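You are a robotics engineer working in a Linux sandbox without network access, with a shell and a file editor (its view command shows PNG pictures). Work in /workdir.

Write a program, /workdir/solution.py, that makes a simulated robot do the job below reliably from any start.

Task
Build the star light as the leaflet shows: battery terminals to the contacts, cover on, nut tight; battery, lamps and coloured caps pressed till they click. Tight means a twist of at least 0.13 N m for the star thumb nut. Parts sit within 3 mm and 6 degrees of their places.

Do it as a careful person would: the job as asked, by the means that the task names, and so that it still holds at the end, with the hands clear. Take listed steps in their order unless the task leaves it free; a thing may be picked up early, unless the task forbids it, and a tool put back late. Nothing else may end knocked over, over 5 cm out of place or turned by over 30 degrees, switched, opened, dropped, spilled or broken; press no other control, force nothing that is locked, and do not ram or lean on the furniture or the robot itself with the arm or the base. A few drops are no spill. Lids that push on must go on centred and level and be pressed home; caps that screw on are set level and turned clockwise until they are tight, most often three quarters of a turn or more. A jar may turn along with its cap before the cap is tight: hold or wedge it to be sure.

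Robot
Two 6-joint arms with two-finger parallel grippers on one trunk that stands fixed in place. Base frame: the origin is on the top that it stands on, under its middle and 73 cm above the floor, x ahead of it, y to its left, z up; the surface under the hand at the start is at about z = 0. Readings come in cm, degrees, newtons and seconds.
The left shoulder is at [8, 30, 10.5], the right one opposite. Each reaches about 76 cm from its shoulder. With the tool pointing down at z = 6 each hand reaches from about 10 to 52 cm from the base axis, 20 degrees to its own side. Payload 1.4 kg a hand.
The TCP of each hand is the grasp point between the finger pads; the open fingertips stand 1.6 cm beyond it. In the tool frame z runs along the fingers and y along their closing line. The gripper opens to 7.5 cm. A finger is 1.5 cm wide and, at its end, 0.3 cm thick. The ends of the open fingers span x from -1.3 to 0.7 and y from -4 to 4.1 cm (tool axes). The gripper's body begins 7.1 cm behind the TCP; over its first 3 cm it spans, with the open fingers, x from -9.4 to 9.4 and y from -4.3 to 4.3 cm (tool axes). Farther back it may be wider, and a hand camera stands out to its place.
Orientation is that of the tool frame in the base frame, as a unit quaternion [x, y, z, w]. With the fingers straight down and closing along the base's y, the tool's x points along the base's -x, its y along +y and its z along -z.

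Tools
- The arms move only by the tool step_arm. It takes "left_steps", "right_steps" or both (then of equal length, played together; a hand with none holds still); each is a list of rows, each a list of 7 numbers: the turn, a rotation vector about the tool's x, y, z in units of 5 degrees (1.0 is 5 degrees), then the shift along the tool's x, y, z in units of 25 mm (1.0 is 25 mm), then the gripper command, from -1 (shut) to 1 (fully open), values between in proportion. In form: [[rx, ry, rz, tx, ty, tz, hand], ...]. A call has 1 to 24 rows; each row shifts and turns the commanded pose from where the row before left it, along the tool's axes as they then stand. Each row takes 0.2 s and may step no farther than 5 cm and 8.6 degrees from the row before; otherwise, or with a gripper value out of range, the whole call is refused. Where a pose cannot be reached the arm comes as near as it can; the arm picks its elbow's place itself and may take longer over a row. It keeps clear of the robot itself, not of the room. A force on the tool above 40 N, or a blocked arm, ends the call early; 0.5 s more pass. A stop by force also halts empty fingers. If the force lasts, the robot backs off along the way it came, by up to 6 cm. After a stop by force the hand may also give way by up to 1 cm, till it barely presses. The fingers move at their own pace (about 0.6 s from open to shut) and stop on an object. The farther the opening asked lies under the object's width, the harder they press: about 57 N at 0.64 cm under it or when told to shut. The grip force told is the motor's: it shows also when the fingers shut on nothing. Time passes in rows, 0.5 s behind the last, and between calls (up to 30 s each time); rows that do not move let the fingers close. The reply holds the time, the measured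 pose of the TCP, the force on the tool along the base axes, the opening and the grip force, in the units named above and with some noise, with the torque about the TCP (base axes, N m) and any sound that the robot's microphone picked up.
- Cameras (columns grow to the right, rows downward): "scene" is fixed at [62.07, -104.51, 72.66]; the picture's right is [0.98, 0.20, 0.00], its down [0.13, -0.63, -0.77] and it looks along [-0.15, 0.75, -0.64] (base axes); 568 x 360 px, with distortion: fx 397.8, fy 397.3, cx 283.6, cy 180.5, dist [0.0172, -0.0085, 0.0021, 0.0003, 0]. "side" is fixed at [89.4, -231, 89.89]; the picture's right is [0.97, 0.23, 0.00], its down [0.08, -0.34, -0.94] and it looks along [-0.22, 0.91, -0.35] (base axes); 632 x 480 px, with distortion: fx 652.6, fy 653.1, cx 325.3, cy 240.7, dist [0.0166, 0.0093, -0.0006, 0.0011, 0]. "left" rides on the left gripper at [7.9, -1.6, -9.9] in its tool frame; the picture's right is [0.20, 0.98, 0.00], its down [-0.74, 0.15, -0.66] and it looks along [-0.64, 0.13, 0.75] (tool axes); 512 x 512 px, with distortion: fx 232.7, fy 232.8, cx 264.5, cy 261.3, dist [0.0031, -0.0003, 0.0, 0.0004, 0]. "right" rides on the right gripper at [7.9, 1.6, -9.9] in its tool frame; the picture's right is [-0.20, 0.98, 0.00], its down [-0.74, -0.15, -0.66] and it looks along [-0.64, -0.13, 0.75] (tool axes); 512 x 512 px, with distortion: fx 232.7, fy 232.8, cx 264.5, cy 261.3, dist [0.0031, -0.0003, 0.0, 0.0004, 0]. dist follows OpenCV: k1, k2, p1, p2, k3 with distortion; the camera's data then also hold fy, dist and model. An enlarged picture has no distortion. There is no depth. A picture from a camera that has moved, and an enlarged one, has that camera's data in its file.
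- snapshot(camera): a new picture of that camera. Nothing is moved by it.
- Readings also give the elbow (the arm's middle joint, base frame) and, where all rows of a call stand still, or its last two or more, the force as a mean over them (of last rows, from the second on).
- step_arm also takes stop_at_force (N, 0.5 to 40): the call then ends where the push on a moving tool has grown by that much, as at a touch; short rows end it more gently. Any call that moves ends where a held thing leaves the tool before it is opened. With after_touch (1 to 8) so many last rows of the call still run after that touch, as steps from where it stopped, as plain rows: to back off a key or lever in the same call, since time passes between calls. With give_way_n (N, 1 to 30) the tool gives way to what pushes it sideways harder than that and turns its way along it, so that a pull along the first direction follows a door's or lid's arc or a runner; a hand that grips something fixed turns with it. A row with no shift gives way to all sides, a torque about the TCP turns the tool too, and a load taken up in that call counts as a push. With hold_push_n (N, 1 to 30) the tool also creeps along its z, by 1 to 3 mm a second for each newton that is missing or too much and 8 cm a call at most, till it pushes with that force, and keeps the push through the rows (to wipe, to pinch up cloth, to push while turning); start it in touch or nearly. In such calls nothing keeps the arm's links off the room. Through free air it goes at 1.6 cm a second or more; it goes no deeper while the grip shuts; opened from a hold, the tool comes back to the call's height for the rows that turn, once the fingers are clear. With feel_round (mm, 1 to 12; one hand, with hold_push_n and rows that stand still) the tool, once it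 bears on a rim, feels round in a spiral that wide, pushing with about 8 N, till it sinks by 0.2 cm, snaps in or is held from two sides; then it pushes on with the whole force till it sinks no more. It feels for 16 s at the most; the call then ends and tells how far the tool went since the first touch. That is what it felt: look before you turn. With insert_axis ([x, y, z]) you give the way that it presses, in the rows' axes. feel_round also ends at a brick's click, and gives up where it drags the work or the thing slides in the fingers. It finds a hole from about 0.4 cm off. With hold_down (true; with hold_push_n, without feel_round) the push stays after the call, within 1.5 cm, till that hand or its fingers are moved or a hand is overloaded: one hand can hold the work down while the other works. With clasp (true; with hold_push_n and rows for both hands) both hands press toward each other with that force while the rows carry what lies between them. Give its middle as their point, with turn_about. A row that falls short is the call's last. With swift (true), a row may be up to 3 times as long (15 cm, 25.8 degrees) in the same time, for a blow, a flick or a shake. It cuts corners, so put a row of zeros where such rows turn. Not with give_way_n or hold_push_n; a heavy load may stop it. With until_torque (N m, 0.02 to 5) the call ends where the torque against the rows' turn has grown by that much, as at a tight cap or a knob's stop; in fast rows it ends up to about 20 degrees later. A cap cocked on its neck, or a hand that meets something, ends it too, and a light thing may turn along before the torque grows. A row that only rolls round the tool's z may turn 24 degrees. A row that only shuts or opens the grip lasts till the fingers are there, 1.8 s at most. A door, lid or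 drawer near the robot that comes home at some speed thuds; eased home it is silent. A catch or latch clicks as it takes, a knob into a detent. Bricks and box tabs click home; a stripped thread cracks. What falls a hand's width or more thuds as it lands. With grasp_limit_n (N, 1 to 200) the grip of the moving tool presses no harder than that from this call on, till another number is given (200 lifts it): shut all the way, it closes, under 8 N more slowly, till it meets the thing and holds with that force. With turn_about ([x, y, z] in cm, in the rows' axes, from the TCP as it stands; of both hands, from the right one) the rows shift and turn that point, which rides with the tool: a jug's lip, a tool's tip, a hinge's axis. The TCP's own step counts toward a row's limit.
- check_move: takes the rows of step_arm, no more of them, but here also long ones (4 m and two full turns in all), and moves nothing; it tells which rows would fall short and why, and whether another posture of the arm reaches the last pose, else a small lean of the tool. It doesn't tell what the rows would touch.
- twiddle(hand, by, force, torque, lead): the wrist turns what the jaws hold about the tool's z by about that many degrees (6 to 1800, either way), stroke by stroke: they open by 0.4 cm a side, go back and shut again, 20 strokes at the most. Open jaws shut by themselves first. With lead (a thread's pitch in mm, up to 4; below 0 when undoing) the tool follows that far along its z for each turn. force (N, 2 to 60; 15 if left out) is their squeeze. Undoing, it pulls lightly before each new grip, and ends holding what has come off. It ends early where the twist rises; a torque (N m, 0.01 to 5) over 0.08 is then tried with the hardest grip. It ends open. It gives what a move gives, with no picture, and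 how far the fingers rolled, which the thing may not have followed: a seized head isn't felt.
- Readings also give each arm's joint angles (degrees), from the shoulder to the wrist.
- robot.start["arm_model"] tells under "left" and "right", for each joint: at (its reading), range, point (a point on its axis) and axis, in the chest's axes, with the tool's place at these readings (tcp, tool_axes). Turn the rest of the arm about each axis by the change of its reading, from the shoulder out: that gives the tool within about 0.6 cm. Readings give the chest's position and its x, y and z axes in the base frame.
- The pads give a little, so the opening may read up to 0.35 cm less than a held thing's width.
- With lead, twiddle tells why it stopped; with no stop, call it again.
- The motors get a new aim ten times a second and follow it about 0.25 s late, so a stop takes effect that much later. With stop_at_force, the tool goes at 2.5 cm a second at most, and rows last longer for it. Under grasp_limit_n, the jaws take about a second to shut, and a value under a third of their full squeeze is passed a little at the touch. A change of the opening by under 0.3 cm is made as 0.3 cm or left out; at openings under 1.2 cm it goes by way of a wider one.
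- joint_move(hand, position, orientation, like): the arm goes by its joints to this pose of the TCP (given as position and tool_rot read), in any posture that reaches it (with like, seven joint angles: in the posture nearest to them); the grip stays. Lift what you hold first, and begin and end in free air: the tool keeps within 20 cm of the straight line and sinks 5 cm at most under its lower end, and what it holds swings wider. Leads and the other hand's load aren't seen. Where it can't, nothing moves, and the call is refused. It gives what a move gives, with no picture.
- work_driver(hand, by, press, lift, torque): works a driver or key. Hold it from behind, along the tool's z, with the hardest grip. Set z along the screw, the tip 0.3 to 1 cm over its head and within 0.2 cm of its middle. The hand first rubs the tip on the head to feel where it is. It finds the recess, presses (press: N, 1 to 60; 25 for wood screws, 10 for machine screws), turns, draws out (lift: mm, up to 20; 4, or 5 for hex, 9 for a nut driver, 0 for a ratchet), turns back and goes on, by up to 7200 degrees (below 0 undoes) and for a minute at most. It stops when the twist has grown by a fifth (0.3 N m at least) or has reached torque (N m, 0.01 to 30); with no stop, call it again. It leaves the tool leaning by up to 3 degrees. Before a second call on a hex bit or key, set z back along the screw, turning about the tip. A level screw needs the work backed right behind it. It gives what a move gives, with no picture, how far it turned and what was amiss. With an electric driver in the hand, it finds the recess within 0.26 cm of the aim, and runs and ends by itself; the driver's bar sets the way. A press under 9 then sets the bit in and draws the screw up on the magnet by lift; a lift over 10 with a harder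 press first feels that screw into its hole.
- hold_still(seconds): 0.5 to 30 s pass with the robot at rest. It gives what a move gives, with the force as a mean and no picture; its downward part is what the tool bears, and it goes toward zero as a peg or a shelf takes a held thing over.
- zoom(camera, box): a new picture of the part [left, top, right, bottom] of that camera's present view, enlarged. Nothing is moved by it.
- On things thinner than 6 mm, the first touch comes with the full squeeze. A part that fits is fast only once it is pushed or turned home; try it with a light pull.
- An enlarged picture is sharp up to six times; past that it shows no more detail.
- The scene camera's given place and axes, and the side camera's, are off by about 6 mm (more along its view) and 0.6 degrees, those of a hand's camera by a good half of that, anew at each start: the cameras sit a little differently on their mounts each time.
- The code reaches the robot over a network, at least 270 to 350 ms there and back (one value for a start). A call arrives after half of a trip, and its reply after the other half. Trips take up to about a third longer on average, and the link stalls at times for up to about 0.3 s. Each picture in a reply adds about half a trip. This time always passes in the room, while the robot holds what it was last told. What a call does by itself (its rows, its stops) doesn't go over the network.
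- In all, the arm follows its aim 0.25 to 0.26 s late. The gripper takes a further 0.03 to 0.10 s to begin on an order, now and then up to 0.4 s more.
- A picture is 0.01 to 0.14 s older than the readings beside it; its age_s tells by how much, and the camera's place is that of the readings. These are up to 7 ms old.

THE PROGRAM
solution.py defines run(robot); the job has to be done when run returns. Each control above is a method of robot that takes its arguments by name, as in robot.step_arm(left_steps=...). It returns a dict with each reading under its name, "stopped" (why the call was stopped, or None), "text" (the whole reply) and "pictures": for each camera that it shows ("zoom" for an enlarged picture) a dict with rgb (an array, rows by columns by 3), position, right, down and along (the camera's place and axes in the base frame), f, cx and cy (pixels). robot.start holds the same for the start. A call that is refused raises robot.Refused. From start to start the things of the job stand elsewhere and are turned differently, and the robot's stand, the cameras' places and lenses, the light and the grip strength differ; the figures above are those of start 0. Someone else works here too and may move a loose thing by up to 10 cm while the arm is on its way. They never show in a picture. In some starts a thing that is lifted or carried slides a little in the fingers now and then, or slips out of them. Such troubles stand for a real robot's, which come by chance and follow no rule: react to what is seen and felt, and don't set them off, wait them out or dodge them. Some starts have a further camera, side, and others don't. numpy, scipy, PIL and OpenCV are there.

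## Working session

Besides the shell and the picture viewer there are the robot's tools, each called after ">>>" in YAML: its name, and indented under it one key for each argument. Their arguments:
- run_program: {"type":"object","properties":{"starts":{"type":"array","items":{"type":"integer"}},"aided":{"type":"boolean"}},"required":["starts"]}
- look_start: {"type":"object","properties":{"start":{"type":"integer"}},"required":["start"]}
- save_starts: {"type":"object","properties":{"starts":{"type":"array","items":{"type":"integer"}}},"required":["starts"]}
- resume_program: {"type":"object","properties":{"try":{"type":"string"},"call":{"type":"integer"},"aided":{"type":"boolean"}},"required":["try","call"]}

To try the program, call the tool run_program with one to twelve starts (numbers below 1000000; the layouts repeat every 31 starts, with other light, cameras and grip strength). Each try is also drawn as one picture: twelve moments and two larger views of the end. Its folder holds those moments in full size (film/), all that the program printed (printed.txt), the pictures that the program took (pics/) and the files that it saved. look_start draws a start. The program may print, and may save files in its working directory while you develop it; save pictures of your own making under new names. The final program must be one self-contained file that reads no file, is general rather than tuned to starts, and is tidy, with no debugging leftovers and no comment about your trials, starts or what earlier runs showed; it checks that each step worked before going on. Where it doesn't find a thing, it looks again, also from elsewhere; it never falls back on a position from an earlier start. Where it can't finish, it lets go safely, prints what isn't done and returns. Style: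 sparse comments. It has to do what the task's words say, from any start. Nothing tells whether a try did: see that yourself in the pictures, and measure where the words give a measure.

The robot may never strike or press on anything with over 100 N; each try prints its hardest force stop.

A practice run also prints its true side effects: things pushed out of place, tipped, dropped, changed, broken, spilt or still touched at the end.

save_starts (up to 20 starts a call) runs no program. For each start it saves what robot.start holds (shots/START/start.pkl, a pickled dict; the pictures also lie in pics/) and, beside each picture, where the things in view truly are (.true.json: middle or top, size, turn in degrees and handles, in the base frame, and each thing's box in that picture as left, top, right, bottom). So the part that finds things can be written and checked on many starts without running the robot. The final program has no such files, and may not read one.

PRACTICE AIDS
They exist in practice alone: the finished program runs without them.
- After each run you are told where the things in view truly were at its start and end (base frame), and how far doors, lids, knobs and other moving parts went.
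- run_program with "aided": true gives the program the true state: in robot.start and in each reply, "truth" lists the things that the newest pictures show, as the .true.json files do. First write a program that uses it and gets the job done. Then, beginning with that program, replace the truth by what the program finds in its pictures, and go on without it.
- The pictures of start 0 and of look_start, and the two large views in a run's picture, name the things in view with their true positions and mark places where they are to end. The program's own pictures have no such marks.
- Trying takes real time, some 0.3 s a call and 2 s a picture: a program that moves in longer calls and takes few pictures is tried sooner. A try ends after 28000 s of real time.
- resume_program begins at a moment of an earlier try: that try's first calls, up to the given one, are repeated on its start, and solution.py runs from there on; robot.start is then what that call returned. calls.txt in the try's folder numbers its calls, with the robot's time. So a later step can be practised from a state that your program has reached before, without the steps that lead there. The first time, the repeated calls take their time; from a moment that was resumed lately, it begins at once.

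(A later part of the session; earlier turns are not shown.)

```bash
cd /workdir; cat src/e_arm.py src/f_parts.py
```

```text
# --------------------------------------------------------------------- arm

FULL_OPEN, GIVE = 7.5, 0.027
PADS, TIPS = 1.1 * Z, 1.6 * Z
CORNERS = np.vstack([grid((-9.5, -4.4, 0.7), (-4.4, 0, 4.4), (-7,)).T, (8.5, 1.6, -10.5)])


class Trouble(Exception):
    """A step did not go as planned."""


class Arm:
    """One arm. Its poses and joint angles are the true ones, in the kit's frame, as far as calibrated."""

    def __init__(self, robot, side):
        self.robot, self.side, self.reply = robot, side, robot.start
        self.base = np.array([6, 30 if side == "left" else -30, 10.5])
        self.told_mount = inv(self.told) @ camera_pose(robot.start["pictures"][side])
        self.kit, self.mount, self.flex = np.eye(4), self.told_mount, np.zeros((2, 6))
        self.opening, self.heard, self.gain, self.at_rest = self.width, "", np.ones(3), False

    def reading(self, name):
        return np.array(self.reply[f"{self.side}_{name}"], float)

    @property
    def told(self):
        return pose(Rotation.from_quat(self.reading("tool_rot")).as_matrix(), self.reading("position"))

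    @property
    def width(self):
        return float(self.reading("grip_width"))

    @property
    def q(self):
        return bent(inverse(self.base, self.told, stretch=True), self.flex)

    @property
    def T(self):
        return self.tool(self.q)

    def motor_joints(self, q):
        guess = 2 * q - bent(q, self.flex)
        return guess + q - bent(guess, self.flex)

    def tool(self, q):
        return inv(self.kit) @ forward(self.base, q)[0]

    def links(self, q):
        return apply(inv(self.kit), forward(self.base, q)[1])

    def joints(self, T, stretch=False):
        return inverse(self.base, self.kit @ T, stretch)

    def leeway(self, q):
        """Degrees to the nearest joint's end; nearness to the robot's mast or the arm's own foot counts alike."""
        T, links = forward(self.base, q)
        hand = np.maximum(np.abs(apply(T, CORNERS) - self.base) - (0, 0, 8), 0)
        room = np.minimum(norm(links[..., 1:, :2]).min(-1) - 9.7, norm(hand).min(-1) - 7.7)
        return np.minimum(leeway(2 * q - bent(q, self.flex)), 4 * np.nan_to_num(room))

    def line(self, A, B):
        return self.joints(blend(A, B, np.linspace(0, 1, int(norm(B[:3, 3] - A[:3, 3]) / 0.5) + 3)), True)

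    def raised(self, T, height, up=Z):
        """Postures from a pose upwards, the tool leaning outwards as far as the joints need it."""
        across = rot(Z, self.joints(T, True)[0] - heading(self.kit[:3, 0])) @ Y
        heights = np.linspace(0, height, int(height / 0.5) + 2)
        q = self.joints(pose(rot(across, -np.arange(50.0)) @ T[:3, :3], T[:3, 3] + heights[:, None, None] * up), True)
        slack = np.minimum(self.leeway(q), min(self.leeway(q[0, 0]), 0.5) - 0.05)
        return q[np.arange(len(q)), slack.round(2).argmax(1)]

    def call(self, control, **arguments):
        try:
            reply = getattr(self.robot, control)(**arguments)
        except self.robot.Refused as refusal:
            raise Trouble(f"{control} was refused: {refusal}") from refusal
        self.heard += str(reply.get("heard", ""))
        return reply

    def send(self, steps, **options):
        """Plays steps (shift and turn in the tool's axes); returns why they were stopped, if they were."""
        grip = float(np.clip(2 * self.opening / FULL_OPEN - 1, -1, 1))
        rows = [[*map(float, np.r_[step[3:] / 5, step[:3] / 2.5]), grip] for step in np.asarray(steps, float)]
        for first in range(0, len(rows), 24):
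            self.reply = self.call("step_arm", **{f"{self.side}_steps": rows[first:first + 24]}, **options)
            self.at_rest = False
            if stopped := self.reply.get("stopped"):
                return stopped
        return None

    def rest(self):
        """Waits for the wrist, which creeps on after a move, and reads the pose anew."""
        if not self.at_rest:
            self.reply, self.at_rest = self.call("hold_still", seconds=0.5), True

    def follow(self, path, speed=4.4, **options):
        """Follows a path of joint angles from where the arm is, easing in and out; speed in cm a row."""
        path = self.motor_joints(np.vstack([self.q, path]))
        poses = forward(self.base, path)[0]
        steps = untwist(inv(poses[:-1]) @ poses[1:])
        time = np.r_[0, np.cumsum(np.maximum(norm(steps[:, :3]) / speed, norm(steps[:, 3:]) / 7.8) + 1e-6)]
        n = int(np.ceil(time[-1] + min(time[-1], 1.7)))
        pace = np.minimum(np.minimum(np.arange(1, n + 1), np.arange(n, 0, -1)) / 2.5, 1)
        marks = np.r_[0, np.cumsum(pace)] / pace.sum() * time[-1]
        poses = forward(self.base, np.array([np.interp(marks, time, a) for a in path.T]).T)[0]
        return self.send(untwist(inv(poses[:-1]) @ poses[1:]), **options)

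    def go(self, T, speed=2.0, **options):
        return self.follow(self.line(self.T, T)[1:], speed, **options)

    def aim(self, T, point, **options):
        """Takes a point of the tool to where it is at the pose T; a turn within the wrist's play is left out."""
        now = self.T
        if norm(untwist(inv(now) @ T)[3:]) < 1.3:
            T = pose(now[:3, :3], apply(T, point) - now[:3, :3] @ point)
        return self.go(T, **options)

    def dip(self, T, point, depth, **options):
        """Takes a point of the tool down through its place at the pose T and `depth` beyond.

        The wrist, whose joints have the most play, stays at rest, and the way down is made by the shoulder alone.
        """
        goal, joint = apply(T, point), np.eye(6)

        def swung(height):
            q = self.q + np.outer(np.linspace(-3, 3, 121), joint[1])
            return q[np.abs(apply(self.tool(q), point)[:, 2] - height).argmin()]

        self.rest()
        for _ in range(6):
            miss = (apply(self.tool(swung(goal[2])), point) - goal) * (1, 1, 0)
            log('  dip', miss, self.miss(T, point)[2].round(2))  #DBG
            if norm(miss) < 0.045:
                break
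            per_degree = apply(self.tool(self.q + joint[:3]), point) - apply(self.T, point)
            if stopped := self.follow(self.q - np.linalg.solve(per_degree.T, miss) @ joint[:3], 0.12, **options):
                return stopped
        return self.follow(swung(goal[2] - depth), 0.3, **options)

    def miss(self, T, point):
        return apply(self.T, point) - apply(T, point)

    def set_opening(self, opening, **options):
        self.opening = opening
        return self.send(np.zeros((1, 6)), **options)

    def push(self, force, rows=6, slide=(0, 0, 0), **options):
        """Presses straight down, however the tool is tilted."""
        step, down = np.r_[slide @ self.T[:3, :3] / rows, 0, 0, 0], [float(c) for c in -self.T[2, :3]]
        return self.send([step] * rows, hold_push_n=force, insert_axis=down, **options)

    def height_over(self, T, point):
        """How far a point of the tool stands above its place at the pose T, allowing for the arm's give."""
        return self.miss(T, point)[2] + GIVE * max(self.reading("ft_force")[2], 0)

    def view(self, picture):
        """Pictures are placed by the tool's reading, so that seeing and moving share their errors."""
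        view = View(picture, self.gain)
        view.T, view.hand = self.T @ self.mount, [Body(hand_solids(self.width), self.T)]
        return view

    def snapshot(self):
        self.rest()
        return self.view(self.call("snapshot", camera=self.side)["pictures"][self.side])

    def zoom(self, point, span):
        """An enlarged picture of about `span` cm round a point."""
        self.rest()
        whole = self.robot.start["pictures"][self.side]
        local = apply(inv(self.T @ self.mount), point)
        size, depth = np.array(whole["rgb"].shape[1::-1]), max(local[2], 1.0)
        half = np.clip(whole["f"] * span / depth / 2, size.min() / 12, size.min() / 2)
        middle = np.clip(local[:2] / depth * whole["f"] + (whole["cx"], whole["cy"]), half, size - half)
        corners = [int(c) for c in np.r_[middle - half, middle - half] + np.array([0, 0, 2, 2]) * int(half)]
        return self.view(self.call("zoom", camera=self.side, box=corners)["pictures"]["zoom"])


class Calibration:
    """Finds the joints' offsets and sag, the camera's mount and the kit's pose from pictures of kit and fingers."""

    SAG = np.array([0, 0.01, 0.011, 0.036, 0.04, 0])
    SPREAD = np.r_[1.5, 1, 1.5, 2.5, 2.5, 2, SAG / 2 + 1e-4, [0.5] * 3, [0.4] * 3, 3, 3, 0.5, 0.6, 0.6, 3]
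    NOISE = np.array([0.06] * 3 + [0.13] * 3)

    def __init__(self, arm, kit):
        self.arm, self.sights, self.tips, self.mat, self.x = arm, [], [], [], np.zeros(24)
        self.first = arm.kit = pose(rot(Z, heading(kit[:3, 0])), (*kit[:2, 3], 0))

    def add(self, view, others=()):
        """Learns from a picture if it shows enough of the kit, and corrects that picture's pose."""
        if len(self.sights) < 3:
            sigma, reaches = [1, 1, 1, 3, 3, 3], (60, 40, 24, 12, 6, 4, 3)
        else:
            sigma, reaches = [0.25] * 3 + [0.5] * 3, (12, 6, 4, 3)
        fit = Fit(KIT, [view], list(others), sigma, view.T, reaches)
        if fit.support < 0.45 or fit.count < 120:
            return False
        cover = np.linalg.inv(fit.information + 1e-3 * np.eye(6)) + np.diag(self.NOISE ** 2)
        told = inverse(self.arm.base, self.arm.told, stretch=True)
        self.sights.append((told, inv(fit.T) @ view.T, np.linalg.cholesky(np.linalg.inv(cover))))
        view.move(inv(fit.T))
        self.add_fingers(view)
        self.x = least_squares(self.errors, self.x, loss="soft_l1", f_scale=2).x
        self.arm.flex, self.arm.mount, self.arm.kit = self.unpack(self.x)
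        if len(self.sights) <= 6:
            self.mat.extend(mat_colours(view) / self.arm.gain)
            self.arm.gain = MAT / np.median(self.mat, axis=0) if len(self.mat) > 50 else self.arm.gain
        return True

    def add_fingers(self, view):
        fingers, bare = Body(fingertip_solids(self.arm.width), view.hand[0].T), copy.copy(view)
        bare.hand = []
        fit = Fit(fingers, [bare], [KIT], [0.4] * 3 + [1e-3] * 3, view.T, (12, 6, 4, 3), step=2)
        log('fingers', round(fit.support, 2), fit.count, apply(inv(view.T) @ fit.T, TIPS))  #DBG
        if fit.support > 0.4:
            self.tips.append(unit(apply(inv(view.T) @ fit.T, TIPS)))

    def unpack(self, x):
        x = x * self.SPREAD
        return (x[:6], self.SAG + x[6:12]), self.arm.told_mount @ twist(x[12:18]), self.first @ twist(x[18:])

    def errors(self, x):
        flex, mount, kit = self.unpack(x)
        told, seen, weights = (np.array(column) for column in zip(*self.sights))
        errors = untwist(inv(forward(self.arm.base, bent(told, flex))[0] @ mount) @ kit @ seen)
        tips = (unit(apply(inv(mount), TIPS)) - np.median(self.tips, axis=0)) / (0.002, 0.005, 1) if self.tips else []
        return np.r_[np.einsum("ni,nij->nj", errors, weights).ravel(), tips, x]
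# ------------------------------------------------------------------- parts

# A way to lie: the part's turn, the turnings-over it then needs, and the lean from which it still falls to lie so.
Rest = namedtuple("Rest", "axis angle turns lean", defaults=(0, 0))


class Kind:
    """A sort of part: shape, main colours, ways to lie, the force to hold it with and points to pinch it at."""

    def __init__(self, name, solids, colours, rests, squeeze, spine=(0 * Z,), is_round=True):
        self.name, self.shape, self.colours, self.is_round = name, Body(solids), colours, is_round
        self.rests, self.squeeze, self.spine = [Rest(*rest) for rest in rests], squeeze, np.array(spine)
        self.spins = pose(rot(Z, np.arange(0, 360, 10))) if is_round else np.eye(4)[None]
        self.skin = np.vstack([skin(solid.points, 0.5) for solid in solids])
        self.radius = norm(self.shape.points).max()
        self.grips, self.widths, self.grip_costs = np.zeros((0, 4, 4)), np.zeros(0), np.zeros(0)

    def add_grips(self, closings, depths, heights=(None,), cost=0.0):
        """Tool poses, in the part's frame, that close along a direction.

        The pads meet it `depth` beyond the TCP, at a height on its z or else where it is widest.
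        """
        for closing, (i, height), (j, depth) in itertools.product(closings, enumerate(heights), enumerate(depths)):
            extent = self.shape.points @ closing
            touched = [self.shape.points[np.abs(extent - end) < 0.02].mean(0) for end in (extent.min(), extent.max())]
            middle = np.mean(touched, 0) if height is None else height * Z
            angles = np.r_[0:360:15, 130, 140, 220, 230] if cost == 0 else np.r_[0:360:15]
            angles = angles[:1] if self.is_round and abs(closing[2]) > 0.99 else angles
            frame = swing(Y, closing) if closing[1] > -0.99 else rot(Z, 180)
            self.grips = np.vstack([self.grips, pose(frame @ rot(Y, angles), middle) @ shift(z=-depth)])
            self.widths = np.r_[self.widths, np.full(len(angles), np.ptp(extent))]
            self.grip_costs = np.r_[self.grip_costs, np.full(len(angles), cost + 0.4 * i + 0.8 * j)]
        return self

    def add_places(self, points, tip, hover, entry, inside):
        """Its places on the star and the point of it that leads.

        Then heights over a place: to line up at, where it may first meet a rim, and under which it has gone in.
        """
        self.places, self.tip = [shift(*point) for point in points], np.array(tip, float)
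        self.hover, self.entry, self.inside = hover, entry, inside
        return self

    def lying(self, R, xy, ground):
        """The pose in which the part, turned so, comes to bear on the ground."""
        points = self.skin @ R.T + (*xy, 0)
        return pose(R, (*xy, (lookup(ground, points) - points[:, 2]).max()))

    def yaws(self, rest, step):
        return [0] if self.is_round and rest.angle % 180 == 0 else range(0, 360, step)

    def layings(self, xy, ground, step):
        """Ways to lay it down, the best first: a cost, the pose to let go in and the pose it comes to rest in."""
        ways = [(12 * rest.turns + (3 + abs(lean) / 15) * (lean != 0), rest, lean)
                for rest in self.rests for lean in {0, rest.lean / 2, -rest.lean / 2, rest.lean, -rest.lean}]
        for cost, rest, lean in sorted(ways, key=lambda way: way[0]):
            for yaw in self.yaws(rest._replace(angle=rest.angle + lean), step):
                yield cost, *(self.lying(rot(Z, yaw) @ rot(rest.axis, rest.angle + a), xy, ground) for a in (lean, 0))

    def tools(self, P, grips):
        """Tool poses for some grips on the part at the pose P: a row for each, a round part spun about its axis."""
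        level = np.arctan2(P[2, 1], P[2, 0]) / DEG if self.is_round and abs(P[2, 2]) < 0.97 else 0.0
        return P @ pose(rot(Z, level)) @ self.spins @ grips[:, None]

    def faces(self, closing):
        """For closing directions in the part's frame, the nearest ones along which pads lie flat on it."""
        if self.is_round:
            return np.stack([unit(closing * (1, 1, 0)), np.where(closing < 0, -1, 1) * Z], -2)
        return np.where(closing < 0, -1, 1)[..., None] * np.eye(3)

    def width(self, closing):
        return np.ptp(closing @ self.shape.points.T, axis=-1)

    def settled(self, in_hand, width):
        """The part's pose in the tool's frame once the fingers have closed to this width and turned it to suit."""
        faces = self.faces(in_hand[1, :3])
        face = faces[np.argmin(np.abs(self.width(faces) - 0.1 - width) + angle_between(faces, in_hand[1, :3]) / 60)]
        if abs(self.width(face) - 0.1 - width) > 0.25:
            return in_hand
        return pose(swing(in_hand[:3, :3] @ face, Y) @ in_hand[:3, :3], in_hand[:3, 3])


def askew(directions, axes, angle):
    return [rot(axis, sign * angle) @ d for d in directions for axis in axes for sign in (1, -1)]


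LAMP = (Kind("lamp", lamp_solids(), [COLLAR, CREAM], [(Y, 90), (Y, 0, 0.5)], 25)
        .add_grips([Y], [1.15, 1.35], [0.1]).add_grips([Z, -Z], [1.1, 1.3], cost=4)
        .add_grips(askew([Y], [X], 15), [1.15], [0], 4)
        .add_places([(*polar(SOCKET_RING, a), SOCKET_TOP + 0.51) for a in SOCKETS.values()], -1.4 * Z, 2.2, 1.1, 0.7))
NUT = (Kind("nut", nut_solids(), [BRASS, (245, 230, 125), (140, 100, 30)], [(Y, 0, 0, 40), (Y, 90, 1)], 25)
       .add_grips([Y], [1.15, 1.4]).add_grips([Z, -Z], [0.8], cost=3)
       .add_places([(STUD_X, 0, FLOOR + 3.0)], -0.7 * Z, 2.1, 1.0, 0.7))
BATTERY = (Kind("battery", battery_solids(), [NAVY, (100, 145, 190)],
                [(X, 0, 0, 44), (X, 90, 1, 20), (X, -90, 1, 20), (X, 180, 2)], 35, np.outer((0, -1, 1.4), X), False)
           .add_grips([Y, -Y], [1.5, 1.7], [0]).add_grips([X, -X, Z, -Z], [1.2], cost=2)
           .add_places([(-0.93, 0, FLOOR + 0.86)], -0.8 * Z, 1.7, 0.6, 0.33))
COVER = (Kind("cover", cover_solids(), [TEAL], [(X, 0, 0, 50), (X, 90, 1), (X, -90, 1)], 25, np.outer((0, -2, 2), X),
              False)
         .add_grips([Y, -Y], [1.3, 1.8]).add_grips([Z, -Z], [0.5], cost=2)
         .add_places([(0, 0, FLOOR + 1.15)], (STUD_X, 0, 1), 3.7, 1.1, 0.45))
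CAPS = {name: Kind(f"{name} cap", cap_solids(colour), [colour], [(Y, 90, 0, 30), (Y, 0), (Y, 180, 1)], 20,
                   np.outer((-0.4, 0.7, -1.2, -1.9), Z))
        .add_grips([Y], [0.5, 1.1], [0.1, -0.7, -1.4]).add_grips([Z, -Z], [-0.4], cost=5)
        .add_grips(askew([Y], [X], 15), [0.7], [-0.4], 4)
        .add_places([(*polar(SOCKET_RING, SOCKETS[name]), FLOOR + 2.26)], -2.2 * Z, 3.8, 1.3, 0.8)
        for name, colour in CAP_COLOURS.items()}


class Part:
    def __init__(self, kind):
        self.kind, self.body, self.in_hand, self.last_seen = kind, None, None, None
        self.place, self.fitted, self.searched = None, False, False
        self.failures, self.tries, self.times_laid, self.times_drawn, self.bad_grips = 0, 0, 0, 0, []

    def put(self, T):
        flip = rot(X, 180 * (self.kind is NUT and T[2, 2] < 0))
        self.body, self.last_seen, self.searched = self.kind.shape.at(T @ pose(flip)), T[:3, 3], False


def terrain(ground, xy, radius):
    """The usual height under a disc, and the way downhill if there is a step in it."""
    a = np.arange(40) * 2.4
    around = radius * np.sqrt(np.arange(40) / 39)[:, None] * np.c_[np.cos(a), np.sin(a)]
    heights = lookup(ground, xy + around)
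    downhill = unit(np.r_[(heights.mean() - heights) @ around, 0]) if np.ptp(heights) > 0.3 else None
    return float(np.median(heights)), downhill


def is_level(ground, kind, T):
    return terrain(ground, T[:2, 3], kind.radius)[1] is None


def mouth(cap, view, others):
    """How clearly the inner rim shows, by which a cap's open end differs from its dome."""
    places, normals, contrast, origin = outline(cap, view, others, 3)
    if not (inner := origin[:, 0] == 1).any():
        return 0.0
    response = edge_response(view, view.project(places[inner]), normals[inner], contrast[inner], 3, 1)
    return inner.mean() * max(nearest_edges(response, 3)[1].mean() - 0.2, 0)


def rated(fit, kind, views, others):
    body = kind.shape.at(fit.T)
    agreement = np.mean([likeness(body, view, others)[1] for view in views] or 0)
    support = crispness(body, views[0], others) ** 2 if kind is LAMP and views else fit.support
    fit.kind, fit.merit = kind, (support * agreement) ** 0.5
    if kind in CAPS.values() and views:
        fit.merit += mouth(body, views[0], others)
    return fit


def refit(kind, T, views, others, ground, reaches=(12, 6, 4, 3), spread=0.5, turn=12.0, scale=22, height=0.04):
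    """Fits a part that lies on the ground near the pose T."""
    views = [crop for view in views if (crop := view.crop(T[:3, 3], 2 * kind.radius + 5, scale))]
    height, lean = (height, 0.7) if is_level(ground, kind, T) else (0.2, min(turn, 10.0))
    fit = Fit(kind.shape.at(T), views, others, [spread, spread, height, lean, lean, turn],
              reaches=reaches, slack=0.06, step=4, shaded=kind is LAMP)
    return rated(fit, kind, views, others)


def identify(kind, view, point, others, ground):
    """The best of all ways in which a part may lie where the view shows its middle, or a lamp's dome."""
    scale, pixel, fits = 31 / kind.radius ** 0.8, view.project(point), []
    level, downhill = terrain(ground, point[:2], kind.radius + 0.3)
    leans = [np.eye(3)] if downhill is None else rot(np.cross(Z, downhill), np.array([0, 20, 48]))
    spots = (0 * Z, 0.9 * Z) if kind is LAMP else (0 * Z,)
    for rest, lean, spot in itertools.product(kind.rests, leans, spots):
        for yaw in kind.yaws(rest, 30):
            R = lean @ rot(Z, yaw) @ rot(rest.axis, rest.angle)
            low, seen = level - (kind.skin @ R[2]).min(), R @ spot
            T = kind.lying(R, (view.onto(pixel, low + seen[2])[0] - seen)[:2], ground)
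            T[:3, 3] = view.onto(pixel, min(T[2, 3], low + 0.5) + seen[2])[0] - seen
            fits.append(refit(kind, T, [view], others, ground, (20, 10, 5, 3), 0.25 * kind.radius + 0.2, 15, scale))
    fits.sort(key=lambda fit: -fit.merit)
    return max((refit(kind, fit.T, [view], others, ground, (10, 5, 4, 3), 0.2, 6, 1.5 * scale) for fit in fits[:6]),
               key=lambda fit: fit.merit)


def between_fingers(kind, start, view, others):
    """Fits a held part near the pose `start`; a big slip is believed only where it shows clearly."""
    pads = view.hand[0].T @ pose(rot(Y, -36), PADS)

    def fitted(T, reaches, sigma, scale):
        crop = view.crop(T[:3, 3], 2 * kind.radius + 4, scale / kind.radius ** 0.7)
        fit = Fit(kind.shape.at(T), [crop], others, sigma, pads, reaches, step=4, shaded=kind is LAMP)
        return rated(fit, kind, [crop], others)

    firm = np.array([0.25, 0.06, 0.04 * kind.radius ** 0.5, 0.6, 1, 0.6])
    fit = fitted(start, (20, 10, 6, 4, 3), firm, 50)
    log('in hand', kind.name, round(fit.merit, 2), round(fit.support, 2), fit.move, 'at', (inv(view.hand[0].T) @ fit.T)[:3, 3])  #DBG
    if fit.merit < 0.6:
        turns = [pads @ pose(rot(axis, angle)) @ inv(pads) @ start for axis in (X, Y, Z) for angle in (-25, 25)]
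        slipped = max((fitted(T, (24, 12, 6, 4, 3), [0.5, 0.1, 0.3, 7, 15, 7], 35) for T in [start] + turns),
                      key=lambda fit: fit.merit)
        slipped = fitted(slipped.T, (6, 4, 3), 2 * firm, 50)
        log('   or', round(slipped.merit, 2), round(slipped.support, 2), untwist(inv(pads) @ slipped.T @ inv(start) @ pads))  #DBG
        fit = slipped if slipped.merit > max(fit.merit + 0.17, 0.45) else fit
    if kind in CAPS.values():
        over = fitted(fit.T @ pose(rot(X, 180), -0.8 * Z), (16, 8, 4, 3), [0.5, 0.1, 0.5, 7, 10, 7], 35)
        log('   over', round(over.merit, 2))  #DBG
        fit = over if over.merit > max(fit.merit + 0.04, 0.6) else fit
    return fit


def candidates(view, kinds, others, ground):
    """Patches of the parts' colours that nothing known accounts for: kind and place, likeliest first."""
    coarse = grid(*(np.arange(1.5, n, 4) for n in view.size[::-1])).T[:, ::-1]
    expected = cast([KEEP_OUT] + others + view.hand, view.T[:3, 3], view.rays(coarse))[1]

    def where(*colours):
        mask = np.any([(expected == colour).all(1) for colour in colours], 0).reshape(-1, (view.size[0] + 2) // 4)
        return cv2.resize(mask.astype(np.uint8), tuple(view.size), interpolation=cv2.INTER_NEAREST)

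    def grown(mask):
        return cv2.dilate(mask, np.ones((7, 7))).astype(bool)

    smooth = cv2.GaussianBlur(view.rgb, (0, 0), 1)
    tones, table, found = tone(smooth), where(MAT, WOOD, WHITE, GREY) & ~grown(where(GOLD)), []
    as_ground = np.min([misfit(tones, colour, 0.7, 1.2) for colour in (MAT, WOOD, (165, 135, 85), BLACK, WHITE)], 0)
    for kind in kinds:
        off = np.min([misfit(tones, colour, 0.85, 1.3) for colour in kind.colours], 0)
        if kind is LAMP:
            palest = smooth.min(-1)
            pale = cv2.morphologyEx(palest, cv2.MORPH_TOPHAT, np.ones((31, 31)))
            beside_dark = cv2.erode(smooth[..., 0], np.ones((21, 21))) < 175
            mask = (pale > 25) & (palest > 140) & (off < 0.04) & beside_dark & ~grown(where(WHITE, GREY))
            yellow = (smooth[..., 0] + smooth[..., 1]) / 2 - smooth[..., 2]
            on_star = where(WHITE, GREY).astype(bool)
            if on_star.any():
                mask |= on_star & (yellow > np.median(yellow[on_star]) + 16) & (off < 0.04)
            off = 0.1 - pale / 1000
        else:
            mask = off < np.minimum(as_ground, 0.08)
        mask = cv2.morphologyEx(mask.astype(np.uint8) & table, cv2.MORPH_OPEN, np.ones((3, 3)))
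        count, labels, stats, middles = cv2.connectedComponentsWithStats(mask)
        for k in range(1, count):
            point = view.onto(middles[k], BOARD_TOP + kind.radius / 2)[0]
            size = np.log(stats[k, cv2.CC_STAT_AREA] / view.scale(point) ** 2 / (1.3 * kind.radius ** 2))
            longest = stats[k, 2:4].max() / view.scale(point)
            if size > -1.8 and longest < 4 * kind.radius and view.scale(point) > 3.5 and lookup(ground, point) < 5:
                found.append((abs(size) + 30 * off[labels == k].mean() + 3 * (kind is LAMP), kind, point))
    return [entry[1:] for entry in sorted(found, key=lambda entry: entry[0])]
```

```bash
cd /workdir; cat src/g_bench.py src/h_plan.py src/i_find.py
```

```text
# --------------------------------------------------------- moving and looking

def wrist_turns(azimuth, tilts, sides, rolls):
    """Tool orientations as the wrist makes them: tilted outwards, sideways, and rolled."""
    tilt, side, roll = grid(tilts, sides, rolls)
    return rot(Z, azimuth) @ rot(Y, 180 - tilt) @ rot(X, side) @ rot(Z, roll)


def effort(q, other):
    return (np.abs(q - other) * (1.5, 1.5, 1, 1, 1, 0.8)).max(-1)


class Bench:
    """The working arm and what it knows of the table."""

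    def __init__(self, robot):
        self.robot, self.arm = robot, Arm(robot, "right")
        self.parts = [Part(kind) for kind in (BATTERY, COVER, NUT, *[LAMP] * 5, *CAPS.values())]
        self.star, self.ground = STAR, np.zeros(CELLS, np.float32)
        self.sag, self.empty_spots = 0.0, []
        self.held = self.calibration = self.perches = self.lookouts = self.stand = None

    def bodies(self, without=None):
        return [part.body for part in self.parts if part.body and part is not without and part is not self.held]

    def scenery(self, without=None):
        return [self.star, BOARD, self.stand] + self.bodies(without)

    def space(self, without=None):
        return Space(self.ground, self.bodies(without))

    def azimuth(self, point):
        return heading(point - apply(inv(self.arm.kit), self.arm.base))

    def clear(self, q, space, margin):
        """Which of these postures keep the margin, with the load, from all that stands about."""
        arm, good = self.arm, self.arm.leeway(q) > -2.5
        T = arm.tool(q[good])
        rooms = space.hand_rooms(T, max(arm.opening, arm.width), 0, margin)
        free = (np.minimum(*rooms) > margin) & (space.link_room(arm.links(q[good])) > 0)
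        if self.held:
            free &= space.room(apply(T @ self.held.in_hand, self.held.kind.skin), margin) > margin
        good[good] = free
        return good

    def route(self, T):
        """Up, across and down, as low as is safe."""
        space, up, down = self.space(), self.arm.raised(self.arm.T, 18), self.arm.raised(T, 18)

        def across(a, b):
            return np.linspace(a, b, int(effort(a, b) / 1.5) + 2)

        for margin in (1.5, 0.6):
            first = [int(self.clear(path, space, margin).argmax()) for path in (up, down)]
            for extra in (0, 3, 6, 10, 16, 24, 36):
                a, b = up[:first[0] + extra + 1], down[:first[1] + extra + 1]
                if self.clear(middle := across(a[-1], b[-1]), space, margin).all():
                    return np.vstack([a, middle, b[::-1]])
            for via in self.perches[np.argsort(effort(self.perches, up[-1]) + effort(self.perches, down[-1]))[:40]]:
                if self.clear(middle := np.vstack([across(up[-1], via), across(via, down[-1])]), space, margin).all():
                    return np.vstack([up, middle, down[::-1]])
        raise Trouble("no free way")

    def travel(self, T):
        if stopped := self.arm.follow(self.route(T)):
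            raise Trouble(f"stopped on the way: {stopped}")

    def viewpoints(self, target, distances, steep=50):
        """Free postures from which the hand's camera has the target above the fingers."""
        arm = self.arm
        R = wrist_turns(self.azimuth(target), range(0, 61, 15), range(-48, 49, 16), range(-105, 106, 30))
        ray = arm.mount[:3, :3] @ unit((0, -0.35, 1))
        R = R[(R @ ray)[:, 2] < -np.sin(steep * DEG)]
        q = arm.joints(np.vstack([pose(R, target - R @ (arm.mount[:3, 3] + d * ray)) for d in distances]))
        q = q[arm.leeway(q) > 3]
        return q[self.clear(q, self.space(), 3.0)]

    def in_sight(self, q, points):
        """For each posture and point, the pixels to a cm at which the camera sees it, or 0."""
        local = apply(inv(self.arm.tool(q) @ self.arm.mount), points)
        u, v = (local[..., k] / np.maximum(local[..., 2], 1e-3) for k in (0, 1))
        free = (np.abs(u) < 0.95) & (v > -1) & (v < -0.15) & (local[..., 2] > 5)
        return free * self.robot.start["pictures"][self.arm.side]["f"] / np.maximum(norm(local), 1)

    def park_other_arm(self):
        arm = Arm(self.robot, "left")
        lifted = arm.raised(arm.T, 11)
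        arm.follow(np.vstack([lifted, np.linspace(lifted[-1], (40, 0, 80, 70, 90, 0), 30)]))

    def first_sight_of_kit(self):
        """The kit's rough pose, from a fixed camera or else from the hand's."""
        arm, fixed = self.arm, [name for name in ("scene", "side") if name in self.robot.start["pictures"]]
        T, support = find_kit(View(self.robot.start["pictures"]["scene"]))
        if support > 0.45:
            return T
        arm.follow(arm.raised(arm.T, 11))
        for q in ((-65, -10, 85, 75, 90, 0), (-20, -10, 70, 80, 50, 100), (15, 0, 65, 80, 50, 100)):
            arm.follow(np.linspace(arm.q, q, 30))
            for name in fixed + [arm.side]:
                T, support = find_kit(View(self.robot.snapshot(camera=name)["pictures"][name]))
                if support > 0.45:
                    return T
        raise Trouble("the star was not found")

    def lay_ground(self):
        self.ground[:], self.stand = 0, STAND.at(inv(self.arm.kit))
        for body in (self.star, BOARD, KEEP_OUT, self.stand):
            stamp(self.ground, body)

    def calibrate(self):
        arm = self.arm
        self.calibration = Calibration(arm, self.first_sight_of_kit())
        self.lay_ground()
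        choices = self.perches = self.viewpoints(FLOOR * Z, (27, 34), steep=48)
        taken = []
        for _ in range(12):
            novelty = np.min([norm(choices - q) for q in taken], 0) if taken else 0
            q = choices[np.argmax(novelty - 0.6 * effort(choices, arm.q))]
            self.travel(arm.tool(q))
            taken.append(q)
            self.calibration.add(arm.snapshot())
            if len(self.calibration.sights) >= 6:
                return self.lay_ground()
        raise Trouble("the star was not seen well enough")
# ---------------------------------------------------------------- planning

# Room left beside the part and round the fingers, and what a tight fit costs.
CLEARANCES = ((1.6, 0.6, 0.0), (1.0, 0.4, 1.0), (0.7, 0.2, 3.0), (0.45, 0.0, 7.0))
STAGES = [(-19, -5), (19, -5), (-22, -10), (22, -10), (0, -12), (-25, -3), (26, -3), (-22, 3), (23, 3), (-28, -9),
          (-16, -2), (16, -2), (0, -22), (-8, -21), (8, -21), (16, -21)]


def way_up(T):
    """Upwards, as nearly as the fingers can slide off a part."""
    return unit(Z - T[..., 2:3, 1] * T[..., :3, 1])


Grip = namedtuple("Grip", "cost T opening width direct")


class Choice:
    """For each row of tool poses: the best of them, its cost and the opening it allows.

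    `dislike` gives an added cost for postures.
    """

    def __init__(self, arm, space, T, widths, wanted=True, dislike=None):
        cost, extra = np.full(T.shape[:2], np.inf), np.zeros(T.shape[:2])
        at = np.argwhere((T[..., 2, 2] < -0.4) & (np.abs(T[..., 2, 1]) < 0.66) & np.reshape(wanted, (-1, 1)))
        q = arm.joints(T[tuple(at.T)])
        leeway = arm.leeway(q)
        at, q, leeway = (a[leeway > 1.5] for a in (at, q, leeway))
        at, q, leeway = (a[space.link_room(arm.links(q)) > 0] for a in (at, q, leeway))
        poses = T[tuple(at.T)]
        base = 6 * np.abs(poses[:, 2, 1]) + 1.5 * (1 + poses[:, 2, 2]) + (np.maximum(18 - leeway, 0) / 9) ** 2
        base += dislike(q) if dislike else effort(q, arm.q) / 300
        for opening, margin, price in CLEARANCES[::-1]:
            body_room, finger_room = space.hand_rooms(poses, widths[at[:, 0]], opening, margin)
            free = (body_room > 0.1) & (finger_room > 0.1) & (widths[at[:, 0]] + opening < FULL_OPEN + 0.3)
            at, poses, base = at[free], poses[free], base[free]
            cost[tuple(at.T)], extra[tuple(at.T)] = base + price + 3 * np.maximum(0.9 - body_room[free], 0), opening
        best = np.arange(len(T)), cost.argmin(1)
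        self.cost, self.T, self.widths = cost[best], T[best], widths
        self.opening = np.minimum(widths + extra[best], FULL_OPEN)

    def best(self, more=0.0):
        k = np.argmin(cost := self.cost + more)
        return k, Grip(cost[k], self.T[k], self.opening[k], self.widths[k], False)


def odd_grip(arm, space, kind, P, azimuth, dislike):
    """The best of many less tidy grips, for a part that is hard to get at: askew, or with the very fingertips."""
    R = wrist_turns(azimuth, range(-12, 66, 3), range(-48, 49, 8), range(-112, 113, 7))
    R = R[(R[:, 2, 2] < -0.4) & (np.abs(R[:, 2, 1]) < 0.66)]
    closing = R[:, :, 1] @ P[:3, :3]
    extent, askance = closing @ kind.shape.points.T, angle_between(kind.faces(closing), closing[:, None]).min(1)
    half_height, best = np.ptp(kind.shape.points @ P[2, :3]) / 2, Grip(np.inf, None, 0, 0, False)
    for (i, rise), (j, point) in itertools.product(enumerate((-0.3, 0, 0.17, 0.33)), enumerate(kind.spine)):
        across = (extent.max(1) + extent.min(1)) / 2 - closing @ point
        tips = apply(P, point) + rise * half_height * Z + across[:, None] * R[:, :, 1]
        price = 8 + askance / 5 + i * (i + 1) / 1.5 + 0.4 * j
        choice = Choice(arm, space, pose(R, tips - R @ TIPS)[:, None], np.ptp(extent, axis=1), price < best.cost, dislike)
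        best = min(best, choice.best(price)[1], key=lambda grip: grip.cost)
    return best
# ----------------------------------------------------------- finding parts

SPOTS = np.c_[grid(np.arange(-52, 55, 3), np.arange(-33, 24, 3)).T, np.ones(36 * 19)]
SURE = 0.36


class Finder(Bench):
    """Keeps track of where the loose parts lie."""

    def loose(self):
        return [part for part in self.parts if part.body and part.place is None and part is not self.held]

    def missing(self):
        return [part for part in self.parts if not part.body and part is not self.held]

    def close_up(self, kind, point):
        return self.arm.zoom(point, 2 * kind.radius + 5)

    def confirm(self, part):
        """Takes a close look at a part where it was last seen; forgets it if it is gone.

        From a flat angle the look can't follow a big move, but shows how wrong the arm is about the table's height.
        """
        kind, others, T = part.kind, self.scenery(part), part.body.T
        view = self.close_up(kind, part.body.p)
        flat, scale = view.steepness(part.body.p) < 0.6, 40 / kind.radius ** 0.8
        stayed = refit(kind, T, [view], others, self.ground, (16, 8, 4, 3), 0.2, 2.5, scale, 0.25 if flat else 0.04)
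        moved = stayed if stayed.merit > 0.75 else identify(kind, view, part.body.p, others, self.ground)
        fit, part.body = moved if moved.merit > max(stayed.merit + 0.08, SURE - 0.04) else stayed, None
        log('confirm', kind.name, round(stayed.merit, 2), round(moved.merit, 2), untwist(inv(T) @ fit.T), fit.T[:3, 3], fit.T[2, :3]); dump(view, 'confirm', [kind.shape.at(fit.T)], others, start=T, kind=kind.name)  #DBG
        jumped = norm(fit.T[:3, 3] - T[:3, 3]) > 1.2 or angle_between(fit.T[:3, 2], T[:3, 2]) > 25
        if fit.merit < 0.22 or flat and jumped and fit is not stayed:
            return False
        seen = refit(kind, fit.T, [view], others, self.ground, (6, 4, 3), 0.1, 2, 1.4 * scale).T
        self.sag = seen[2, 3] - T[2, 3] if flat and fit is stayed else 0.0
        part.put(shift(z=-self.sag) @ seen)
        return True

    def examine(self, view, focus=None):
        """Checks the known parts against a picture, and looks closely at what may be a missing or moved one."""
        seen = []
        for part in self.loose():
            others = self.scenery(part)
            near = view.scale(part.body.p) > 5.5 and view.steepness(part.body.p) > 0.4
            if near and likeness(part.body, view, others)[0] > 0.75:
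                fit = refit(part.kind, part.body.T, [view], others, self.ground, (10, 5, 3), 0.3, 8, 14)
                if fit.merit > SURE - 0.06 and norm(fit.T[:3, 3] - part.body.p) < 0.7 or self.confirm(part):
                    seen.append(part)
        found, tried = candidates(view, {part.kind for part in self.parts}, self.scenery(), self.ground), []
        for kind, point in found:
            wanted = any(part.kind is kind for part in self.missing()) or focus is not None and norm(point - focus) < 9
            known = any(norm((point - part.body.p)[:2]) < part.kind.radius for part in self.parts if part.body)
            if not wanted or known or sum(norm((point - spot)[:2]) < 1.5 for spot in self.empty_spots) > 1:
                continue
            if view.steepness(point) < 0.4 or any(norm(point - other) < 1 for other in tried):
                continue
            if identify(kind, view, point, self.scenery(), self.ground).merit < 0.25:
                continue
            tried.append(point)
            close = self.close_up(kind, point)
            fit = max((identify(rival, close, place, self.scenery(), self.ground) for rival, place in found
                       if norm(place - point) < 2.5), key=lambda fit: fit.merit)
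            unseen = [part for part in self.missing() + self.loose() if part.kind is fit.kind and part not in seen]
            log('cand', kind.name, point, fit.kind.name, round(fit.merit, 2), len(unseen))  #DBG
            if unseen and fit.merit > SURE + 0.05 * (fit.kind is not LAMP):
                part = min(unseen, key=lambda part: norm(part.body.p - point) if part.body else 0)
                if not part.body or fit.merit > 0.55:
                    part.put(fit.T)
                    seen.append(part)
                    dump(close, 'found', [part.body], self.scenery(part))  #DBG

    def survey(self, enough, looks=16):
        """Looks round, from ever new places, until `enough` holds."""
        arm, times = self.arm, np.zeros(len(SPOTS))
        if self.lookouts is None:
            targets = [np.array([x, y, 1]) for x in (-34, -22, 0, 22, 36) for y in (-16, -4, 8, 16)]
            self.lookouts = np.vstack([self.viewpoints(target, (22, 27, 33), 42) for target in targets])
        choices = self.lookouts[::len(self.lookouts) // 1500 + 1]
        sight = np.clip((self.in_sight(choices, SPOTS) - 5) / 2, 0, 1)
        steep = unit(apply(arm.tool(choices), arm.mount[:3, 3])[:, None] - SPOTS)[..., 2]
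        sight *= np.clip((steep - 0.45) / 0.35, 0, 1)
        for _ in range(looks):
            if enough():
                return
            worth = sum(self.whereabouts(part) for part in self.missing()) * 0.25 ** times
            k = np.argmax(sight @ worth / (150 + effort(choices, arm.q)))
            self.travel(arm.tool(choices[k]))
            view = arm.snapshot()
            if self.star is STAR:
                self.calibration.add(view, self.bodies())
            log('survey', choices[k], [p.kind.name for p in self.missing()])  #DBG
            self.examine(view)
            times += sight[k]
            sight[effort(choices, choices[k]) < 20] = 0

    @staticmethod
    def whereabouts(part):
        """How likely a missing part is to lie at each spot."""
        if part.last_seen is not None:
            weight = 1 / (1 + (norm((SPOTS - part.last_seen)[:, :2]) / 9) ** 4)
        else:
            off_mat = norm(np.maximum(np.abs(SPOTS[:, :2] - (0, 1)) - (34, 16), 0))
            weight = np.where(np.abs(SPOTS[:, 0]) > 15, 1, 0.15) / (1 + (off_mat / 8) ** 3)
        return weight / weight.sum()
```

```bash
cd /workdir; cat src/j_handle.py
```

```text
# ---------------------------------------------------------- handling parts

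SHORT, EMPTY = shift(z=0.3), 0.7


class Handler(Finder):
    """Takes parts up, turns them over and sets them down."""

    def final_grips(self, kind):
        """The grips in which a part can be fitted."""
        down = kind.grips[:, 2, 2]
        return (kind.grip_costs < 1.9) & (down < (-0.999 if kind in (BATTERY, COVER, NUT) else -0.5))

    def free_places(self, kind):
        return [place for place in kind.places if not any(part.place is place for part in self.parts)]

    def goal(self, place):
        """A pose just short of a place: the fingers have to be free that far."""
        return SHORT @ self.star.T @ place

    def grips_at(self, kind, P, space, wanted=True, dislike=None):
        return Choice(self.arm, space, kind.tools(P, kind.grips), kind.widths, wanted, dislike)

    def cost_to_fit(self, kind, space):
        return np.min([self.grips_at(kind, self.goal(place), space, self.final_grips(kind)).cost
                       for place in self.free_places(kind)], 0)

    def stages(self, part, space):
        """Free places to set a part down on, the roomiest first."""
        spots = np.array(STAGES, float)
        level = lookup(self.ground, spots)
        room = [sum(space.room(np.r_[spot, z][None], radius) > -0.2 for radius in (2.6, 3.6, 5, 7))
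                for spot, z in zip(spots, level)]
        way = norm(spots - part.last_seen[:2])
        order = np.argsort(way / 20 + np.arange(len(spots)) / 10 + (level < 0.5) - room)
        return [spots[k] for k in order if room[k] >= 2]

    def onward(self, kind, P, space, direct):
        """What it costs to fit a part that has been laid down at the pose P."""
        return min((self.grips_at(kind, P, space, np.isfinite(direct)).cost + kind.grip_costs + direct).min(), 15)

    def plan(self, part, space, chosen=None):
        """The best grip on a part; one that was chosen before is not given up lightly."""
        arm, kind, P = self.arm, part.kind, part.body.T

        def dislike(q):
            change = effort(q, arm.q) / 100 if chosen is None else np.minimum(effort(q, arm.joints(chosen, True)) / 5, 4)
            return change + sum(4 * (effort(q, bad) < 22) for bad in part.bad_grips)

        here, direct = self.grips_at(kind, P, space, True, dislike), self.cost_to_fit(kind, space)
        bare, detour, regrip = Space(self.ground, []), np.full(len(direct), np.inf), np.inf
        for price, release, laid in kind.layings(STAGES[-1], self.ground, 90):
            price += 6 + 3 * part.times_laid
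            if price > (here.cost + kind.grip_costs + np.minimum(direct, detour)).min():
                break
            price += self.onward(kind, laid, bare, direct)
            there = self.grips_at(kind, SHORT @ release, bare, np.isfinite(here.cost))
            detour, regrip = np.minimum(detour, price + np.minimum(there.cost, 10) / 2), min(regrip, price)
        k, grip = here.best(kind.grip_costs + np.minimum(direct, detour))
        if grip.cost > regrip + 10 and not here.cost.min() < 6:
            odd = odd_grip(arm, space, kind, P, self.azimuth(P[:3, 3]), dislike)
            if odd.cost + regrip < grip.cost:
                return odd._replace(cost=odd.cost + regrip)
        return grip._replace(direct=direct[k] <= detour[k])

    def above(self, T, height):
        return self.arm.tool(self.arm.raised(T, height, way_up(T))[-1])

    def lower(self, T, point, heights=(2.2, 1.1, 0.5), within=0.07):
        """Comes down on a pose in steps, each of which corrects what the soft joints left."""
        arm, up = self.arm, way_up(T)
        for height in heights:
            if arm.aim(self.above(T, height), point, stop_at_force=15):
                return False
            log('  lower', height, arm.miss(T, point), untwist(inv(T) @ arm.T)[3:], arm.reading('ft_force'))  #DBG
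        for _ in range(3):
            if norm(np.cross(arm.miss(T, point), up)) < within:
                break
            arm.aim(self.above(T, heights[-1]), point, stop_at_force=15)
            log('  lower+', arm.miss(T, point), untwist(inv(T) @ arm.T)[3:])  #DBG
        return True

    def lift(self, height):
        T = self.arm.T
        return self.arm.follow(self.arm.raised(T, height, way_up(T)), 2)

    def pick(self, part, grip):
        """Looks at a part again from just above it and takes it up; tells whether it can be fitted in that grip."""
        arm, kind = self.arm, part.kind
        change = np.full(6, np.inf)
        for _ in range(5):
            arm.opening = min(grip.opening + 1.5, FULL_OPEN)
            if norm(change[:3]) > 1.5 or norm(change[3:]) > 15:
                self.travel(self.above(grip.T, max(6.8 - grip.T[2, 3] - 1.6 * grip.T[2, 2], 4)))
            if norm(change[:3]) < 2 and norm(change[3:]) < 45:
                break
            P, before = part.body.T, grip
            self.examine(arm.snapshot(), part.body.p)
            if not part.body or not self.confirm(part):
                part.bad_grips.append(arm.joints(grip.T, True))
                raise Trouble(f"the {kind.name} has moved")
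            grip, moved = self.plan(part, self.space(part), grip.T), part.body.p - P[:3, 3]
            if not np.isfinite(grip.cost):
                if norm(moved) > 0.5:
                    raise Trouble(f"no grip on the {kind.name}")
                grip = before._replace(T=shift(*moved) @ before.T)
            change = untwist(inv(before.T) @ grip.T)
            log('plan', kind.name, round(grip.cost, 1), 'open', round(grip.opening, 2), 'width', round(grip.width, 2), grip.direct, 'tool z', grip.T[:3, 2], 'y', grip.T[:3, 1], change)  #DBG
        else:
            raise Trouble(f"no settled grip on the {kind.name}")
        part.bad_grips.append(arm.joints(grip.T, True))
        self.grasp(part, grip, shift(z=self.sag), kind.squeeze)
        part.body, part.bad_grips = None, []
        self.lift(4)
        return grip.direct

    def grasp(self, part, grip, error, squeeze):
        """Comes down round a part from just above it and closes the fingers; `error` is what the last look showed."""
        arm, kind, T, P = self.arm, part.kind, error @ grip.T, error @ part.body.T
        arm.opening = grip.opening
        for _ in range(3 if self.lower(T, PADS) else 0):
            if arm.aim(T, PADS, stop_at_force=12) or arm.miss(T, PADS)[2] < 0.12:
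                break
        log('  at grip', arm.miss(T, PADS), untwist(inv(T) @ arm.T)[3:], arm.reading('ft_force'))  #DBG
        if arm.miss(T, PADS)[2] > 0.4:
            raise Trouble(f"the fingers did not get down to the {kind.name}")
        arm.set_opening(0, grasp_limit_n=squeeze)
        part.in_hand = kind.settled(inv(arm.T) @ P, arm.width)
        part.in_hand[1, 3] = (inv(T) @ P)[1, 3]
        log('  closed', arm.width, round(grip.width, 2), arm.reading('grasp_force'), arm.miss(T, PADS))  #DBG
        if arm.width < EMPTY and part.place is None:
            self.empty_spots.append(part.body.p)
            part.body = None
        if not 1.0 < arm.width < grip.width + 0.5:
            raise Trouble(f"the {kind.name} was not gripped")
        self.held, part.tries = part, 0

    def draw_nearer(self, part):
        """Lays the side of a finger on the far end of a part that lies too far off, and pulls it towards the arm."""
        arm, azimuth = self.arm, self.azimuth(part.body.p)
        outwards, arm.opening = rot(Z, azimuth) @ X, 0
        R = wrist_turns(azimuth, (67, 70, 73, 76), (0, -10, 10), (90, -90))
        part.times_drawn += 1

        def touches():
            axis, points = part.body.T[:3, 2] * (1, 1, 0), part.body.points @ part.body.T[:3, :3].T
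            away = unit(axis * (axis @ outwards)) if abs(axis @ outwards) > 0.6 else outwards
            top = points[points[:, 2] > points[:, 2].max() - 0.1]
            end = part.body.p + (top @ away).max() * away + (top[:, 2].max() + 0.8) * Z
            return np.vstack([pose(R, end + beyond * outwards - R @ TIPS) for beyond in (1.8, 1.2, 0.6, 0)]), away

        q = arm.joints(touches()[0])
        if not (free := self.clear(q, self.space(part), 0.6) & (arm.leeway(q) > 2)).any():
            return
        self.travel(shift(z=3) @ touches()[0][free.argmax()])
        if self.confirm(part):
            T, away = touches()
            T = shift(z=self.sag) @ T[free.argmax()]
            for height in (1.5, 0):
                arm.aim(shift(z=height) @ T, TIPS, stop_at_force=15)
                log('  over', arm.miss(T, TIPS), arm.reading('ft_force'), arm.q, free.argmax())  #DBG
            arm.push(3)
            log('  touch', arm.miss(T, TIPS), arm.reading('ft_force'), arm.q)  #DBG
            arm.push(3, 10, -4.8 * away)
            log('  drawn', arm.miss(T, TIPS), arm.reading('ft_force'), arm.q)  #DBG
            arm.go(shift(z=4) @ arm.T)
            part.body = None

    def check_grip(self):
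        if self.arm.width < EMPTY:
            raise Trouble(f"the {self.held.kind.name} slipped out")

    def look_in_hand(self):
        self.check_grip()
        part = self.held
        view = self.close_up(part.kind, apply(self.arm.T, part.in_hand[:3, 3]))
        tool = view.hand[0].T
        fit = between_fingers(part.kind, tool @ part.in_hand, view, self.scenery())
        dump(view, 'hand', [part.kind.shape.at(fit.T)], self.scenery(), start=tool @ part.in_hand, kind=part.kind.name)  #DBG
        if fit.support > 0.22:
            part.in_hand = inv(tool) @ fit.T

    def holding_at(self, P, space, dislike=None):
        """The best way to hold the held part at the pose P."""
        T = self.held.kind.tools(P, inv(self.held.in_hand)[None])
        return Choice(self.arm, space, T, np.array([self.arm.width]), True, dislike).best()[1]

    def set_down(self):
        """Lays the held part where the next grip on it is a good one."""
        self.check_grip()
        arm, part, space = self.arm, self.held, self.space()
        kind, direct, least, best = part.kind, self.cost_to_fit(part.kind, space), np.inf, None
        for rank, spot in enumerate(self.stages(part, space)[:6]):
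            anyhow = [kind.lying(rot(Z, yaw) @ rot(X, 180) @ part.in_hand[:3, :3], spot, self.ground)
                      for yaw in range(0, 360, 40)]
            for price, release, P in itertools.chain(kind.layings(spot, self.ground, 20), ((45, P, P) for P in anyhow)):
                if price >= least:
                    break
                grip = self.holding_at(SHORT @ release, space)
                cost = price + rank / 2 + grip.cost
                if cost < least and (cost := cost + self.onward(kind, P, space, direct)) < least:
                    least, best = cost, (grip, P)
            if least < 7 + 3 * rank:
                break
        if not best:
            raise Trouble(f"no place to set the {kind.name} down")
        grip, P = best
        log('set down', kind.name, round(least, 1), P[:3, 3], P[2, :3], grip.T[:3, 2], (grip.T @ part.in_hand)[2, :3])  #DBG
        T = inv(SHORT) @ grip.T
        self.travel(self.above(T, 2.5))
        self.lower(T, part.in_hand[:3, 3], (1.0,), 0.5)
        arm.aim(T, part.in_hand[:3, 3], stop_at_force=8)
        self.check_grip()
        part.put(P)
        part.times_laid += 1
        self.let_go(grip.opening)

    def let_go(self, opening):
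        self.arm.set_opening(min(opening, FULL_OPEN))
        self.held = None
        self.lift(4.5)
```

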